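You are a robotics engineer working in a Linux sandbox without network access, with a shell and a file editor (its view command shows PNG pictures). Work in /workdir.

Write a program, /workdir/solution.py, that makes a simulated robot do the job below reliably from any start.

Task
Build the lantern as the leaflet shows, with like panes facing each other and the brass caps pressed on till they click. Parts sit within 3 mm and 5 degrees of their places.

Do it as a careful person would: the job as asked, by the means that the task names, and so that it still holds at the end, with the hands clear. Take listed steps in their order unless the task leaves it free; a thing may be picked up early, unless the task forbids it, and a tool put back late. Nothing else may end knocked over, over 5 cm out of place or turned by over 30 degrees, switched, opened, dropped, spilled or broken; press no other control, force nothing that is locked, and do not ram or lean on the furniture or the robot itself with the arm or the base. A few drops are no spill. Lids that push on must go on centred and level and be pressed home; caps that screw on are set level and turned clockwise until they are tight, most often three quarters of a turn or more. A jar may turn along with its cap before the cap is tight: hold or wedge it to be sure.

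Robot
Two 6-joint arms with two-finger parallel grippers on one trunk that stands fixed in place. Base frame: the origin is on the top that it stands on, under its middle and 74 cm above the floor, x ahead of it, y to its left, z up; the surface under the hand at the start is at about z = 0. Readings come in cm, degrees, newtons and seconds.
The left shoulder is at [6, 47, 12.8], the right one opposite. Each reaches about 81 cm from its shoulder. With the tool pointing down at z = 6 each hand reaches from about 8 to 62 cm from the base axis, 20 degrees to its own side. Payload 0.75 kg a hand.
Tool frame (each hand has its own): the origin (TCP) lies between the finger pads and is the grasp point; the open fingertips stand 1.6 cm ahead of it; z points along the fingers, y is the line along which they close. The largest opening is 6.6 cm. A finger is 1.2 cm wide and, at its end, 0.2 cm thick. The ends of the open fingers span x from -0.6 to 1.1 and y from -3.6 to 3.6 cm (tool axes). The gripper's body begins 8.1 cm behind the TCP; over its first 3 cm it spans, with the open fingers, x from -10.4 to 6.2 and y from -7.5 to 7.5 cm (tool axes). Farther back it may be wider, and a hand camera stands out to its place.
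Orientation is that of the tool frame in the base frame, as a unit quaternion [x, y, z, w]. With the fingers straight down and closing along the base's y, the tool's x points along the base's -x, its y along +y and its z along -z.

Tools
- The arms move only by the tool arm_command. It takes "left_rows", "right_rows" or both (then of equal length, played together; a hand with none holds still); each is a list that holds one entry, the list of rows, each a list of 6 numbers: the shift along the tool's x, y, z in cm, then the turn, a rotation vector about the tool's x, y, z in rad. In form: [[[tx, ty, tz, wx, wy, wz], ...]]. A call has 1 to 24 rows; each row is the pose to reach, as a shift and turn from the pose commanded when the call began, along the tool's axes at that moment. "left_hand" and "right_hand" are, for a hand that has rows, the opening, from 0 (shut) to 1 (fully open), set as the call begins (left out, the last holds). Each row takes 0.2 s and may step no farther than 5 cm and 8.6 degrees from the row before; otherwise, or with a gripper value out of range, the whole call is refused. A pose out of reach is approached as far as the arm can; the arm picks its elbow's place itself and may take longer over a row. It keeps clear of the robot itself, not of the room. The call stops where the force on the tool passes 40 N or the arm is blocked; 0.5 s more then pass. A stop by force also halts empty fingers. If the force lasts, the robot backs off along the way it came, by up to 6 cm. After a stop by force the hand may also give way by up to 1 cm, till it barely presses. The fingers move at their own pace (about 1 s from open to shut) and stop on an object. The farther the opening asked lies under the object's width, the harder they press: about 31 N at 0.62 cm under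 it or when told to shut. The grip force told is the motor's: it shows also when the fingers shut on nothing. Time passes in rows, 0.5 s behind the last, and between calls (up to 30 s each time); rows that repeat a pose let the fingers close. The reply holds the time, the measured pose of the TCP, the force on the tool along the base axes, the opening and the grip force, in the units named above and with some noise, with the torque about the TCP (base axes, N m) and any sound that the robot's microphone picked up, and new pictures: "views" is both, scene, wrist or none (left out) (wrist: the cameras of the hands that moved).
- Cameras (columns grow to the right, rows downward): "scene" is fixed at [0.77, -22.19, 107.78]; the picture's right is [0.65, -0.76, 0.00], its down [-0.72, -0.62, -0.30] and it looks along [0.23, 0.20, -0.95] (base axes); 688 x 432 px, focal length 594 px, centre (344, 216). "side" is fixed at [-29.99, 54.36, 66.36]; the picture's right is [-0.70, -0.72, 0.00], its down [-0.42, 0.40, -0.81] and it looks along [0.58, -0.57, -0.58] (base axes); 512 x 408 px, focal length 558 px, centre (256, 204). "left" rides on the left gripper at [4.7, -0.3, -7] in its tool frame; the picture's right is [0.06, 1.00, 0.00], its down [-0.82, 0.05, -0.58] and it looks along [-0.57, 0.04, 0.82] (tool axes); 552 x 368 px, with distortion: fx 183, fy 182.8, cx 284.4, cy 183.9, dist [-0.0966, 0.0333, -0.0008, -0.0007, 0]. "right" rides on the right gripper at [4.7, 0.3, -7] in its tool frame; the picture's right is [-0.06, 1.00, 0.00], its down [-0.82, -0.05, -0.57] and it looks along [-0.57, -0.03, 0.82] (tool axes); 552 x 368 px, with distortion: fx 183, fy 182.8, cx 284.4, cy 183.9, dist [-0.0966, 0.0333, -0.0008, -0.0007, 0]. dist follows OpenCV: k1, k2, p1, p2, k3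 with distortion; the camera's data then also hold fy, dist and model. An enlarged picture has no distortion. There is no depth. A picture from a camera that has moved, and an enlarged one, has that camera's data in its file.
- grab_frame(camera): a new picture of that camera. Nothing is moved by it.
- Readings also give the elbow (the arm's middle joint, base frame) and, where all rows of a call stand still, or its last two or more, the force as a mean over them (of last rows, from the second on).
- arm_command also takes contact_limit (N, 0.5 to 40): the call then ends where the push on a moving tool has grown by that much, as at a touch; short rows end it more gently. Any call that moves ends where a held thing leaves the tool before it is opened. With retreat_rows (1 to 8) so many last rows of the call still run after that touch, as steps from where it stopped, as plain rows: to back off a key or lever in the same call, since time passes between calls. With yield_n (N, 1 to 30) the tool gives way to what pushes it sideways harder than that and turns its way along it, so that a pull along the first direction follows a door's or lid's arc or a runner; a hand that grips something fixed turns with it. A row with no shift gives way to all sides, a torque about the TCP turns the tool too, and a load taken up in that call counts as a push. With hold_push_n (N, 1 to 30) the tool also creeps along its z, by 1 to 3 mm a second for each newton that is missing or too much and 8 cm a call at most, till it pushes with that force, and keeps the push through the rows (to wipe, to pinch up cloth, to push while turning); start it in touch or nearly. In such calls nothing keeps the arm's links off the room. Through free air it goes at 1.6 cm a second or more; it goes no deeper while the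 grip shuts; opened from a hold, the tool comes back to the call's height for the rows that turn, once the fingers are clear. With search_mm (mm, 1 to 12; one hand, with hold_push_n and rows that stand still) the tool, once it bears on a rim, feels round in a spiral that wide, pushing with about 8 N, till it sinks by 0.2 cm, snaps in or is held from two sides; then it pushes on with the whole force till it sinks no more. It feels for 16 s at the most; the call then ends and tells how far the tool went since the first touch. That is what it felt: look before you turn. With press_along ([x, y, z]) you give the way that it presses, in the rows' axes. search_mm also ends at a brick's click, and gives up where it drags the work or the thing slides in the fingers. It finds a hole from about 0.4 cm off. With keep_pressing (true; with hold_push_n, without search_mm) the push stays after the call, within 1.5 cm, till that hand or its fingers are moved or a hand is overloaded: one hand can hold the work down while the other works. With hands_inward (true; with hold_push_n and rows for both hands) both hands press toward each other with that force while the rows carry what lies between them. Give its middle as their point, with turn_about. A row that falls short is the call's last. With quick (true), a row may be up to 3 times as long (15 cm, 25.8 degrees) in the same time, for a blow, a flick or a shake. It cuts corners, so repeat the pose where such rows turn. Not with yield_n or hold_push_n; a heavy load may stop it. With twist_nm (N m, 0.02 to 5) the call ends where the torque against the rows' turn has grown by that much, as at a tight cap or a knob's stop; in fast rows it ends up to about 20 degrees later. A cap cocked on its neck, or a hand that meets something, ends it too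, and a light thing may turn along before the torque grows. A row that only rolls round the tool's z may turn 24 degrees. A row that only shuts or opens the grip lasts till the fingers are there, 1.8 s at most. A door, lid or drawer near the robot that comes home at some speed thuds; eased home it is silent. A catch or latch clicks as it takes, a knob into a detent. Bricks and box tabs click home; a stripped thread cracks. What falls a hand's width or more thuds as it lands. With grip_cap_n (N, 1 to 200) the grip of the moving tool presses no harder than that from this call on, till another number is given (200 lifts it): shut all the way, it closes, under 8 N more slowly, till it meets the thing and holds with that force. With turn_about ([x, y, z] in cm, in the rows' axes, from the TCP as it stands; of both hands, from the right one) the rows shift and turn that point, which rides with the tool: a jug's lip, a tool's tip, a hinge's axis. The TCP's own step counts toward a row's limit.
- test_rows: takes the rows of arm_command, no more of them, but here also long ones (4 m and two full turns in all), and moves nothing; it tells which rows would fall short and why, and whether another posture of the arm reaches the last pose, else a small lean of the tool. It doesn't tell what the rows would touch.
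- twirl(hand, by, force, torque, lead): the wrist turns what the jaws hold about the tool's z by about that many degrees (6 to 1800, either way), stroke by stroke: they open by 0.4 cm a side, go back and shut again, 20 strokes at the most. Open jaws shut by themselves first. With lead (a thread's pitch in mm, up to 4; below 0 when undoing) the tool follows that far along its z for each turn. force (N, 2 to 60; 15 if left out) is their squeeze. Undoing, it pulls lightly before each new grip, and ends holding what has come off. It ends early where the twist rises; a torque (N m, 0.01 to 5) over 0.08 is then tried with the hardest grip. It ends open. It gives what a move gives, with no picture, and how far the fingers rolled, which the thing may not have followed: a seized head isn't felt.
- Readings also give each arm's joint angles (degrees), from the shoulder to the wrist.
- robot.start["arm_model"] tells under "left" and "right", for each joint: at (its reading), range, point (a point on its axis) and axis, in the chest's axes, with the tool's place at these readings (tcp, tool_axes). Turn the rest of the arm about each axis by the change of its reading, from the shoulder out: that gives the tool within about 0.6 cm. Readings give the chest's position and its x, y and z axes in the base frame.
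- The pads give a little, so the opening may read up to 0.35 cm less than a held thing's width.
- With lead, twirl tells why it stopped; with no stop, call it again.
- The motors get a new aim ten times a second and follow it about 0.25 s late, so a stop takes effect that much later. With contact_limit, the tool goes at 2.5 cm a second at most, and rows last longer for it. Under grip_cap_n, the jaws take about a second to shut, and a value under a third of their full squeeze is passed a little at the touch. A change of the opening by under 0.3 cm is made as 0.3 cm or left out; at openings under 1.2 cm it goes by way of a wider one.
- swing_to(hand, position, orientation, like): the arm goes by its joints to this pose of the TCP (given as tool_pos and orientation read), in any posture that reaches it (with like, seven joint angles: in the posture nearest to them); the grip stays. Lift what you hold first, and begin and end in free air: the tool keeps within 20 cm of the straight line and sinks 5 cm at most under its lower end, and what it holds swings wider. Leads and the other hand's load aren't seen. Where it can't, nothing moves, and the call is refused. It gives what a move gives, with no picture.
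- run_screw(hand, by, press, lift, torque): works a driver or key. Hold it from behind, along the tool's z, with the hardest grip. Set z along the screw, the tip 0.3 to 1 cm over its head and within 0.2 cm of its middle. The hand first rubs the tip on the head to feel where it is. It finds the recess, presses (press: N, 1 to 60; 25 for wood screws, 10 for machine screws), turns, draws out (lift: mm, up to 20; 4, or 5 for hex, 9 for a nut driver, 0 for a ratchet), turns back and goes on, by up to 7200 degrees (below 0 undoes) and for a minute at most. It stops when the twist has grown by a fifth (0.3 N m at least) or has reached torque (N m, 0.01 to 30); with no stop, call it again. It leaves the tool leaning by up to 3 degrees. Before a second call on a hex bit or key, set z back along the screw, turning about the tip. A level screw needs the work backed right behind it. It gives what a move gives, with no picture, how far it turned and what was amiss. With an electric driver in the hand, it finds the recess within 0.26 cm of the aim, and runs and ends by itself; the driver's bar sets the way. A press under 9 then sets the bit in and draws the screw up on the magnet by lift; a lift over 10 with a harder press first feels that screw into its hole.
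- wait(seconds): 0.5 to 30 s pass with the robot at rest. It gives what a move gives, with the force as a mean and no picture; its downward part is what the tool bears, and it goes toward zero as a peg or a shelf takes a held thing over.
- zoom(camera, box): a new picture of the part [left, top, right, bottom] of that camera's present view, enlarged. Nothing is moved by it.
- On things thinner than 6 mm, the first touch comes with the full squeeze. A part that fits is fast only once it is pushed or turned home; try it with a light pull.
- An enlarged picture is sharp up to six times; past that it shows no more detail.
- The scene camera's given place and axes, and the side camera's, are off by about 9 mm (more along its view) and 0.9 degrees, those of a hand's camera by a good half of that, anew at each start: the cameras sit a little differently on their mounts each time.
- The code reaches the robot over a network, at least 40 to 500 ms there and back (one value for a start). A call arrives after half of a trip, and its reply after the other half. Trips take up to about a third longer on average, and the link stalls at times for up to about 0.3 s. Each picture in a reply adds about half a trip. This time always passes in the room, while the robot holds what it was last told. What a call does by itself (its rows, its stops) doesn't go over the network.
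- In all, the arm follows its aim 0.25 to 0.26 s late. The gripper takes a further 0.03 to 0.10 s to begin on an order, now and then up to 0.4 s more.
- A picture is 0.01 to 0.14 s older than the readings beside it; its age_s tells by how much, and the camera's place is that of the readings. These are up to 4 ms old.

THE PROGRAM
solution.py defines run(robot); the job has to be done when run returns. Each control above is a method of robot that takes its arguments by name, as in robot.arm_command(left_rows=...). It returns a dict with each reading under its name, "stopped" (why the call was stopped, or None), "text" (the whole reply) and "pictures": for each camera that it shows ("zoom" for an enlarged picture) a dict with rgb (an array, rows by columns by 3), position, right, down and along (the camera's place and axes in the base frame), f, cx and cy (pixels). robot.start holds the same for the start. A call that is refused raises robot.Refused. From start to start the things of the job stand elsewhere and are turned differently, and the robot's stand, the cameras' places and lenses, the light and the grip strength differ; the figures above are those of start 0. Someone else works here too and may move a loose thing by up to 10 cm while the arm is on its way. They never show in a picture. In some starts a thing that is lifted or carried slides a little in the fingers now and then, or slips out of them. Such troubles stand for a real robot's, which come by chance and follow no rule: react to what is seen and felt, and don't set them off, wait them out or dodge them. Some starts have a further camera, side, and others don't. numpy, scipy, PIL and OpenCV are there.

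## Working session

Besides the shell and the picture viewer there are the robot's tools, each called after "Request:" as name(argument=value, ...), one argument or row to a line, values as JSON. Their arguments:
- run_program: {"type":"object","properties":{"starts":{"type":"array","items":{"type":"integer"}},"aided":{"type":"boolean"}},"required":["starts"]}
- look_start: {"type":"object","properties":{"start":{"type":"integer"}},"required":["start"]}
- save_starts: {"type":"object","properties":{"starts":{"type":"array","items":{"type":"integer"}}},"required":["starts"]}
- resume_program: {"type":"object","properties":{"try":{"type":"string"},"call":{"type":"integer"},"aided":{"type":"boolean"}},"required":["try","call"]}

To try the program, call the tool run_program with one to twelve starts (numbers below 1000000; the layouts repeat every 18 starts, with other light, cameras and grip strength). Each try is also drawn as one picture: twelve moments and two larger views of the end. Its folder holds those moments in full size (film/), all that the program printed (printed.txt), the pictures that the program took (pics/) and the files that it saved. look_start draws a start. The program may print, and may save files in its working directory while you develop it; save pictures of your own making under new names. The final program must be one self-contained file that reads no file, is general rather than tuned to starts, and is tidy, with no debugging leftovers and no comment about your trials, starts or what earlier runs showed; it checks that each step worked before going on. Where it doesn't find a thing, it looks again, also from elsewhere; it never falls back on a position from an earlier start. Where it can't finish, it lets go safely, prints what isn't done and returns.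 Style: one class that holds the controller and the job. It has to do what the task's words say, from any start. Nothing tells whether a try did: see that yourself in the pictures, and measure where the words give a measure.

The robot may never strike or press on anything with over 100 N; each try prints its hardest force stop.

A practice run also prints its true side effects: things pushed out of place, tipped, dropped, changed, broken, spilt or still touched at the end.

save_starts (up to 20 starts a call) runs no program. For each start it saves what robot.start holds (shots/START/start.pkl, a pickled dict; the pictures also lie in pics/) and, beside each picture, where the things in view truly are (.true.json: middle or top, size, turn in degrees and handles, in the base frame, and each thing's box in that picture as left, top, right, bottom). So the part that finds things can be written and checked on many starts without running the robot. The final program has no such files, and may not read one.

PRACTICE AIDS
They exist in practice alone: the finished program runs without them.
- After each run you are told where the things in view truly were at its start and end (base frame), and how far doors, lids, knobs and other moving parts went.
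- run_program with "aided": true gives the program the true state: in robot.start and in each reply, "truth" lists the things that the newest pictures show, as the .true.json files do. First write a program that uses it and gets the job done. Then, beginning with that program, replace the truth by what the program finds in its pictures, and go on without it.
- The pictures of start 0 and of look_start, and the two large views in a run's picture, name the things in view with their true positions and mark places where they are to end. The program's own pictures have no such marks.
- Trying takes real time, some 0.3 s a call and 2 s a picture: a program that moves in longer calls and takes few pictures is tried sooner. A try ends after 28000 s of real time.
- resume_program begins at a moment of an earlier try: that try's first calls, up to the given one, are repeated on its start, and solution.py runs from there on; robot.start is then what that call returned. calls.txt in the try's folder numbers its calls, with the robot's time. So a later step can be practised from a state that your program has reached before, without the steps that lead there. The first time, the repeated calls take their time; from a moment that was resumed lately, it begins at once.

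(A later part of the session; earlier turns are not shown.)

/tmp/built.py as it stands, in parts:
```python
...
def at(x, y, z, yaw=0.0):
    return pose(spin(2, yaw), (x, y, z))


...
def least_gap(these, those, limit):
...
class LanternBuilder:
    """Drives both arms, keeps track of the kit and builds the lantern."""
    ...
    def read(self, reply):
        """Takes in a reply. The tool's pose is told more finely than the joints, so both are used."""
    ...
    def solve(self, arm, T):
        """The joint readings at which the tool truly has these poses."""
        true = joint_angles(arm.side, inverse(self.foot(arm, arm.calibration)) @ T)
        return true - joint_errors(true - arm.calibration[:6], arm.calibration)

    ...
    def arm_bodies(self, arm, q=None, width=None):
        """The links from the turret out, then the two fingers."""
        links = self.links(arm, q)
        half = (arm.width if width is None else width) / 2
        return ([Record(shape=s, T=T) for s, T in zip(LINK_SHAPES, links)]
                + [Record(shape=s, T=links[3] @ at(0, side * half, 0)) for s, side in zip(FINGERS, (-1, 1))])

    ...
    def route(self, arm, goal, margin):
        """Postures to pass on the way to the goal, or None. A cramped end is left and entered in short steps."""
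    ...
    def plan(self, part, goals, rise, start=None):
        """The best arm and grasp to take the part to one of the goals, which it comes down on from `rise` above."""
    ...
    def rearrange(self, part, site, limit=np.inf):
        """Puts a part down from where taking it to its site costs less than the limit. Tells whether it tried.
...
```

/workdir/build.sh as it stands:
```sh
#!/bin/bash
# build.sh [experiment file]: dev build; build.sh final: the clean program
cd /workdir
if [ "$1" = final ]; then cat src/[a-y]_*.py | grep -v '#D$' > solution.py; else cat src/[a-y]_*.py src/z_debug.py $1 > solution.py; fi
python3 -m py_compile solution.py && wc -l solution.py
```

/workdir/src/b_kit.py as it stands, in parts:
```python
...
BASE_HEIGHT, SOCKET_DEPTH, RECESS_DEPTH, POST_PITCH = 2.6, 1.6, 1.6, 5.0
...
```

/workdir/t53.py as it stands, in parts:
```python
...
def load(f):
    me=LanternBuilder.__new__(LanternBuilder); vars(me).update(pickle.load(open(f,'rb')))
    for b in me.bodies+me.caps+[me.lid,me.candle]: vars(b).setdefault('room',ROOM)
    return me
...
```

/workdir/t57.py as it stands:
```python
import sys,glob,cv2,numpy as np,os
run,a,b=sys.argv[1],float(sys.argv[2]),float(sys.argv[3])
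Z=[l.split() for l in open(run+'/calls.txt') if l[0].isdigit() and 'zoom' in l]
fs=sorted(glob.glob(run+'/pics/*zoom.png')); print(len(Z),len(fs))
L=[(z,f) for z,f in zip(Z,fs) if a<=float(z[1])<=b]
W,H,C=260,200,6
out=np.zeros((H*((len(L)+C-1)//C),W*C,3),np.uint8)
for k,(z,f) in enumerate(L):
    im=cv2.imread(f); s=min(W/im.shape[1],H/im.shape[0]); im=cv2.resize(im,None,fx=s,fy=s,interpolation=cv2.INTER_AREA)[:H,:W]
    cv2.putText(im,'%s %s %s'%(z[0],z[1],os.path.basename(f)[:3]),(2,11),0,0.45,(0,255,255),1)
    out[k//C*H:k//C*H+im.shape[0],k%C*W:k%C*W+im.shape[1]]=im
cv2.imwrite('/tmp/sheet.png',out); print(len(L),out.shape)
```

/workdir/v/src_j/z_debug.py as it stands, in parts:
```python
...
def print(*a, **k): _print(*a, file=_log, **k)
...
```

```bash
cd /workdir; for r in 329 293; do echo == $r; grep "candle\|turn \|FIT\|REARR" runs/053_start$r/log.txt | grep -v '^  \[' | cut -c1-170; done
```

```text
== 329
   likeliest candle 13 score 0.90 tint 0.87 [-20.49  -3.55   1.91] [-1.    0.08  0.01] ['scene', 'side', 'right']
   likeliest candle 1 score 0.89 tint 0.87 [-20.49  -3.55   1.91] [-1.    0.08  0.02] ['scene', 'side', 'right']
   turn 0.63 274 89.3 0.32 [-0.08 -0.99  0.1 ] [-1.    0.08  0.01]
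   likeliest candle 1 score 0.75 tint 0.75 [-18.6   -3.7    1.89] [ 1.   -0.08 -0.02] ['scene', 'side', 'right']
   turn 0.53 272 62.0 0.00 [-0.08 -0.99  0.1 ] [ 1.   -0.08 -0.01]
   likeliest candle 1 score 0.87 tint 0.86 [-20.5   -3.55   1.92] [-1.    0.08  0.02] ['scene', 'side', 'right']
FIT candle [-17.56  -3.79   1.87] None
REARRANGE candle [-17.56  -3.79   1.87] [ -8.  -18.    3.4] [-1.  0.  0.] left 2.25 [-0.1  -0.99  0.  ]
   inspect candle 0.69 0.36
   sits candle 0.57 [-0.08  0.22  0.01  0.    0.13  0.78]
FIT candle [ -8.08 -17.78   3.41] ('right', np.float64(2.27), array([-0.56, -0.57, -0.6 ]), array([-0.42, -0.43,  0.8 ]))
   inspect candle 0.56 0.06
   sits candle 0.79 [ 0.07  0.02 -0.07 -0.09 -0.23 -0.  ]
== 293
   likeliest candle 13 score 0.91 tint 0.98 [-20.5   -3.48   2.02] [-1.    0.08 -0.  ] ['scene', 'right']
   likeliest candle 1 score 0.91 tint 0.98 [-20.5   -3.48   2.02] [-1.    0.08 -0.  ] ['scene', 'right']
   turn 0.61 154 48.1 0.24 [-0.08 -1.   -0.03] [-1.    0.08 -0.  ]
   likeliest candle 1 score 0.84 tint 0.86 [-18.61  -3.64   2.02] [ 1.   -0.08  0.  ] ['scene', 'right']
   turn 0.58 143 40.1 0.00 [-0.08 -1.   -0.03] [ 1.   -0.08  0.  ]
   likeliest candle 1 score 0.91 tint 0.98 [-20.51  -3.47   2.02] [-1.    0.08 -0.  ] ['scene', 'right']
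FIT candle [-17.57  -3.72   2.03] None
REARRANGE candle [-17.57  -3.72   2.03] [-6.  16.   3.4] [-1.  0.  0.] left 2.08 [ 0.03 -1.    0.  ]
   inspect candle 0.75 0.58
   sits candle 0.08 [ 0.1   0.2  -0.02 -0.   -0.12 -4.52]
   likeliest candle 1 score 0.75 tint 0.89 [-8.83 17.28  3.72] [-1.   -0.02  0.01] ['side', 'left']
   likeliest candle 1 score 0.73 tint 0.91 [-8.83 17.28  3.72] [-1.   -0.02  0.01] ['side', 'left']
   turn 0.46 151 24.4 0.24 [ 0.01 -0.86 -0.5 ] [-1.   -0.02  0.01]
   likeliest candle 1 score 0.62 tint 0.77 [-6.94 17.32  3.71] [ 1.    0.02 -0.01] ['side', 'left']
   turn 0.39 161 15.0 0.00 [ 0.01 -0.86 -0.5 ] [ 1.    0.02 -0.01]
   likeliest candle 1 score 0.88 tint 0.82 [-8.92 17.63  3.43] [-1.  0.  0.] ['side', 'left']
FIT candle [-5.97 17.62  3.42] ('left', np.float64(5.52), array([ 0.31, -0.87, -0.37]), array([-0.13,  0.35, -0.93]))
REARRANGE candle [-5.97 17.62  3.42] [ -8.  -18.    1.4] [0. 0. 1.] right 5.63 [ 0.31 -0.87 -0.37]
   inspect candle 0.70 0.97
   sits candle 0.67 [ 0.2   0.03  0.08 -0.02 -0.05 -0.  ]
FIT candle [ -7.8  -17.97   1.48] ('right', np.float64(0.29), array([ 0.,  0., -1.]), array([-0.5 , -0.87, -0.  ]))
   inspect candle 0.62 0.45
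   sits candle 0.80 [ 0.05  0.07 -0.05 -0.31 -0.05 -0.  ]
```

```bash
cd /workdir; for r in 337 341 331; do echo == $r; cat runs/052_start$r/printed.txt; tail -1 runs/052_start$r/calls.txt; done; python3 t57.py runs/052_start337 960 1110
```

```text
== 337
The lid has slipped out of the fingers.
The lid is not in its place yet.
The lantern is built.
631 1106.8 s arm_command
== 341
The cap has slipped out of the fingers.
The lantern is built.
724 1291.0 s arm_command
== 331
The cap is not in its place yet.
The lantern is built.
640 1322.0 s arm_command
221 221
32 (1200, 1560, 3)
```

```bash
cd /workdir; grep -n "FIT\|REARR\|inspect\|<travel>\|no longer" runs/048_start293/log.txt | tail -22 | cut -c1-170; cat > t61.py <<'EOF'
exec(open('t53.py').read().split("if __name__")[0])
# clearance of the planned approach to the candle, in the state before it was moved
for run,n in (('048_start293',63),):
    me=load('runs/%s/st/%04d.pkl'%(run,n)); part=me.candle
    site=me.site(part,lambda: me.base.T@at(0,0,BASE_HEIGHT-RECESS_DEPTH))
    g=LanternBuilder.grasps
    def noend(self,p):
        G,a,s=g(self,p); k=abs(G[:,2,1])<0.9; return G[k],a[k],s[k]
    for name,fn in (('old',noend),('new',g)):
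        LanternBuilder.grasps=fn; got=[]
        me.carry=lambda part,plan,stop: got.append(plan)
        me.rearrange(part,site); plan=got[0]; arm=plan.arm
        q=me.solve(arm,part.T@plan.grasp@plan.skew@at(0,0,-5)); stops=me.route(arm,q,2.5)
        gaps=[least_gap(me.arm_bodies(arm,p,6.4)[2:],[part],30) for a,b in zip(stops,stops[1:]) for p in np.linspace(a,b,30)]
        print(name,arm.name,len(stops),'least gap %.2f'%min(gaps),'at the end %.2f'%gaps[-1])
    LanternBuilder.grasps=g
# where the candle lay in 329 (side camera)
for f in ('110','117'):
    J=json.load(open('runs/052_start329/pics/%s_zoom.json'%f)); im=cv2.imread('runs/052_start329/pics/%s_zoom.png'%f).astype(int)
    m=(im.min(2)>200); v,u=np.argwhere(m).mean(0); J=J.get('camera',J) if isinstance(J.get('camera'),dict) else J
    d=np.array(J['along'])+(u-J['cx'])/J['f']*np.array(J['right'])+(v-J['cy'])/J['f']*np.array(J['down']); p=np.array(J['position'])
    print(f,p+d*(2.5-p[2])/d[2])
EOF
timeout 200 python3 t61.py; ls runs/052_start329/film
```

```text
28:  <travel> t=78..84 cpu 0.1 -> True
32:  <travel> t=84..93 cpu 0.1 -> True
34:  <travel> t=93..99 cpu 0.1 -> True
46:  <travel> t=99..105 cpu 0.1 -> True
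47:  <travel> t=105..107 cpu 0.0 -> True
48:  <travel> t=107..109 cpu 0.0 -> True
96:FIT candle [-17.57  -3.72   2.03] None
97:REARRANGE candle [-17.57  -3.72   2.03] [-6.  16.   3.4] [-1.  0.  0.] left 2.16 [-0.05 -1.    0.  ]
98:  <travel> t=160..200 cpu 0.2 -> True
100:   inspect candle 0.11 0.00
101:The candle is no longer where it was seen.
109:  <travel> t=206..215 cpu 0.1 -> True
110:  <travel> t=215..217 cpu 0.0 -> True
123:FIT candle [-26.15  -3.26   1.87] None
131:FIT candle [-26.09  -3.31   1.95] None
139:FIT candle [-26.11  -3.31   1.93] None
147:FIT candle [-26.12  -3.32   1.92] None
155:FIT candle [-26.11  -3.32   1.93] None
163:FIT candle [-26.11  -3.32   1.95] None
171:FIT candle [-26.1   -3.33   1.96] None
174:  <travel> t=229..339 cpu 0.0 -> True
175:  <travel> t=339..344 cpu 0.1 -> True
REARRANGE candle [-17.57  -3.72   2.03] [-6.  16.   3.4] [-1.  0.  0.] left 2.16 [-0.05 -1.    0.  ]
WAY OUT 0 3 4 2.5
old left 7 least gap 2.20 at the end 2.20
REARRANGE candle [-17.57  -3.72   2.03] [-6.  16.   3.4] [-1.  0.  0.] left 2.06 [-0.05 -1.    0.  ]
WAY OUT 0 2 4 2.5
new left 6 least gap 3.80 at the end 3.80
110 [ 0.24 -6.88  2.5 ]
117 [ 0.24 -6.88  2.5 ]
00_0s.png
01_32s.png
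02_57s.png
03_97s.png
04_127s.png
05_165s.png
06_240s.png
07_340s.png
08_434s.png
09_579s.png
10_724s.png
11_877s.png
```

View /tmp/sheet.png

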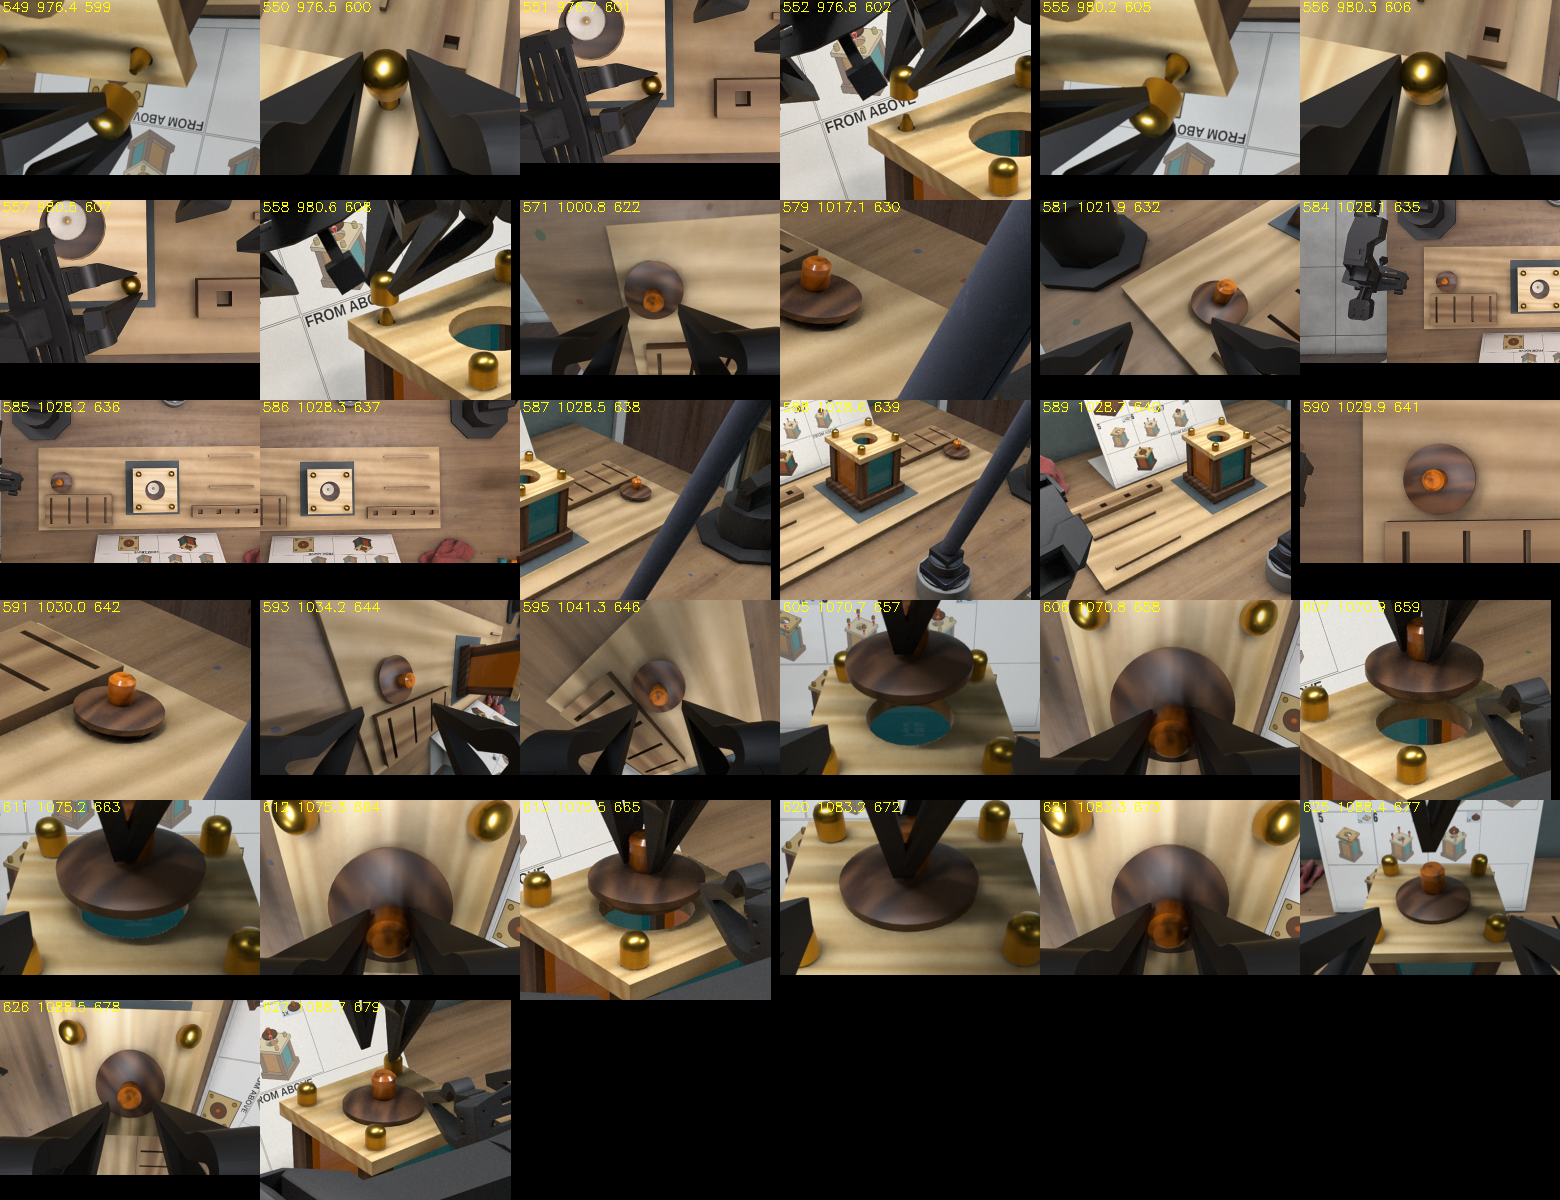

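```bash
cd /workdir/src && cat build.sh && ./build.sh final && cd /workdir && awk 'length>120' solution.py | wc -l; grep -n "print(" solution.py; grep -n "#D\|DBG" solution.py; wc -l solution.py; python -c "import ast;ast.parse(open('solution.py').read())"; python -m pyflakes solution.py 2>/dev/null; ls /workdir/v /workdir/src/v 2>/dev/null | head -50
```

```text
/workdir/v:
a.png
b.png
c227.jpg
c250.png
c251.png
cal1.pkl
cfg
dump.txt
final_h.py
final_j.py
fixed.pkl
lying.txt
mc
mc0.pkl
mc1.pkl
n
new.py
p0.txt
p1.txt
probe.pkl
pv.png
s0.png
s1.png
scenes0.png
scenes1.png
scenes2.png
spill0.pkl
spill1.pkl
src_a
src_b
src_c
src_d
src_e
src_f
src_g
src_h
src_i
src_jcat: build.sh: No such file or directory
grep: solution.py: No such file or directory
grep: solution.py: No such file or directory
wc: solution.py: No such file or directory
Traceback (most recent call last):
  File "<string>", line 1, in <module>
    import ast;ast.parse(open('solution.py').read())
                         ~~~~^^^^^^^^^^^^^^^
FileNotFoundError: [Errno 2] No such file or directory: 'solution.py'
```

```bash
cd /workdir && cat build.sh && ./build.sh final; awk 'length>120' solution.py | wc -l; grep -n "print(" solution.py; grep -n "#D\|DBG" solution.py; wc -l solution.py; python -c "import ast;ast.parse(open('solution.py').read())"; python -m pyflakes solution.py 2>/dev/null; diff v/final_j.py solution.py
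```

```text
#!/bin/bash
# build.sh [experiment file]: dev build; build.sh final: the clean program
cd /workdir
if [ "$1" = final ]; then cat src/[a-y]_*.py | grep -v '#D$' > solution.py; else cat src/[a-y]_*.py src/z_debug.py $1 > solution.py; fi
python3 -m py_compile solution.py && wc -l solution.py
2065 solution.py
0
771:                    print(f"The {arm.held.kind} has slipped out of the fingers.")
1563:            print(f"The {part.kind} is no longer where it was seen.")
1907:            print(f"The {part.kind} is not in its place yet.")
2009:                    print("A post has come out of its socket.")
2056:            print("The work had to stop:", trouble)
2061:        print("Not done: " + ", ".join(name for name, _ in steps) + "." if steps else "The lantern is built.")
2065 solution.py
314a315
> FLAME = np.vstack([ring(0.15, z, sides=4) for z in (4.5, 4.8, 5.1)])  # These points of the candle look like brass.
1220c1221
<     def tint_share(self, part, views, tint=None, halo=False):
---
>     def tint_share(self, part, views, tint=None, points=None, halo=False):
1222c1223,1224
<         points = 1.25 * part.shape.points - 0.25 * part.shape.centre if halo else LOOKS[part.kind].points
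---
>         if points is None:
>             points = 1.25 * part.shape.points - 0.25 * part.shape.centre if halo else LOOKS[part.kind].points
1341,1342c1343,1344
<     def find_grooves(self, post, views):
<         """Of a post's four turns about its axis, gives it the one whose grooves the pictures show."""
---
>     def find_turn(self, part, views, turns):
>         """Of turns that hardly change a part's outline, gives it the one in which its grooves or its flame show."""
1344,1345c1346,1348
<             self.likeliest(post, views, [T], spread(0.02, 0.3))
<             return (post.match - 0.3) * post.count
---
>             self.likeliest(part, views, [T], spread(0.02, 0.3))
>             flame = part.kind == "candle" and self.tint_share(part, views, "brass", FLAME)
>             return (part.match - 0.3) * part.count + 60 * flame
1347c1350
<         post.T = max([post.T @ at(0, 0, 0, yaw) for yaw in SQUARE], key=evidence)
---
>         part.T = max([part.T @ turn for turn in turns], key=evidence)
1372a1376,1377
>         if part.kind == "candle" and part.T[2, 2] < 0.7:
>             self.find_turn(part, views, [np.eye(4), pose(spin(0, 180), (0, 0, 4))])
1380c1385
<             self.find_grooves(part, views)
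---
>             self.find_turn(part, views, [at(0, 0, 0, yaw) for yaw in SQUARE])
1892c1897
<         for _ in range(8):
---
>         for _ in range(10):
```

```bash
cd /workdir && cp solution.py v/final_k.py && cp -r src v/src_k
```

```text
(no output)
```

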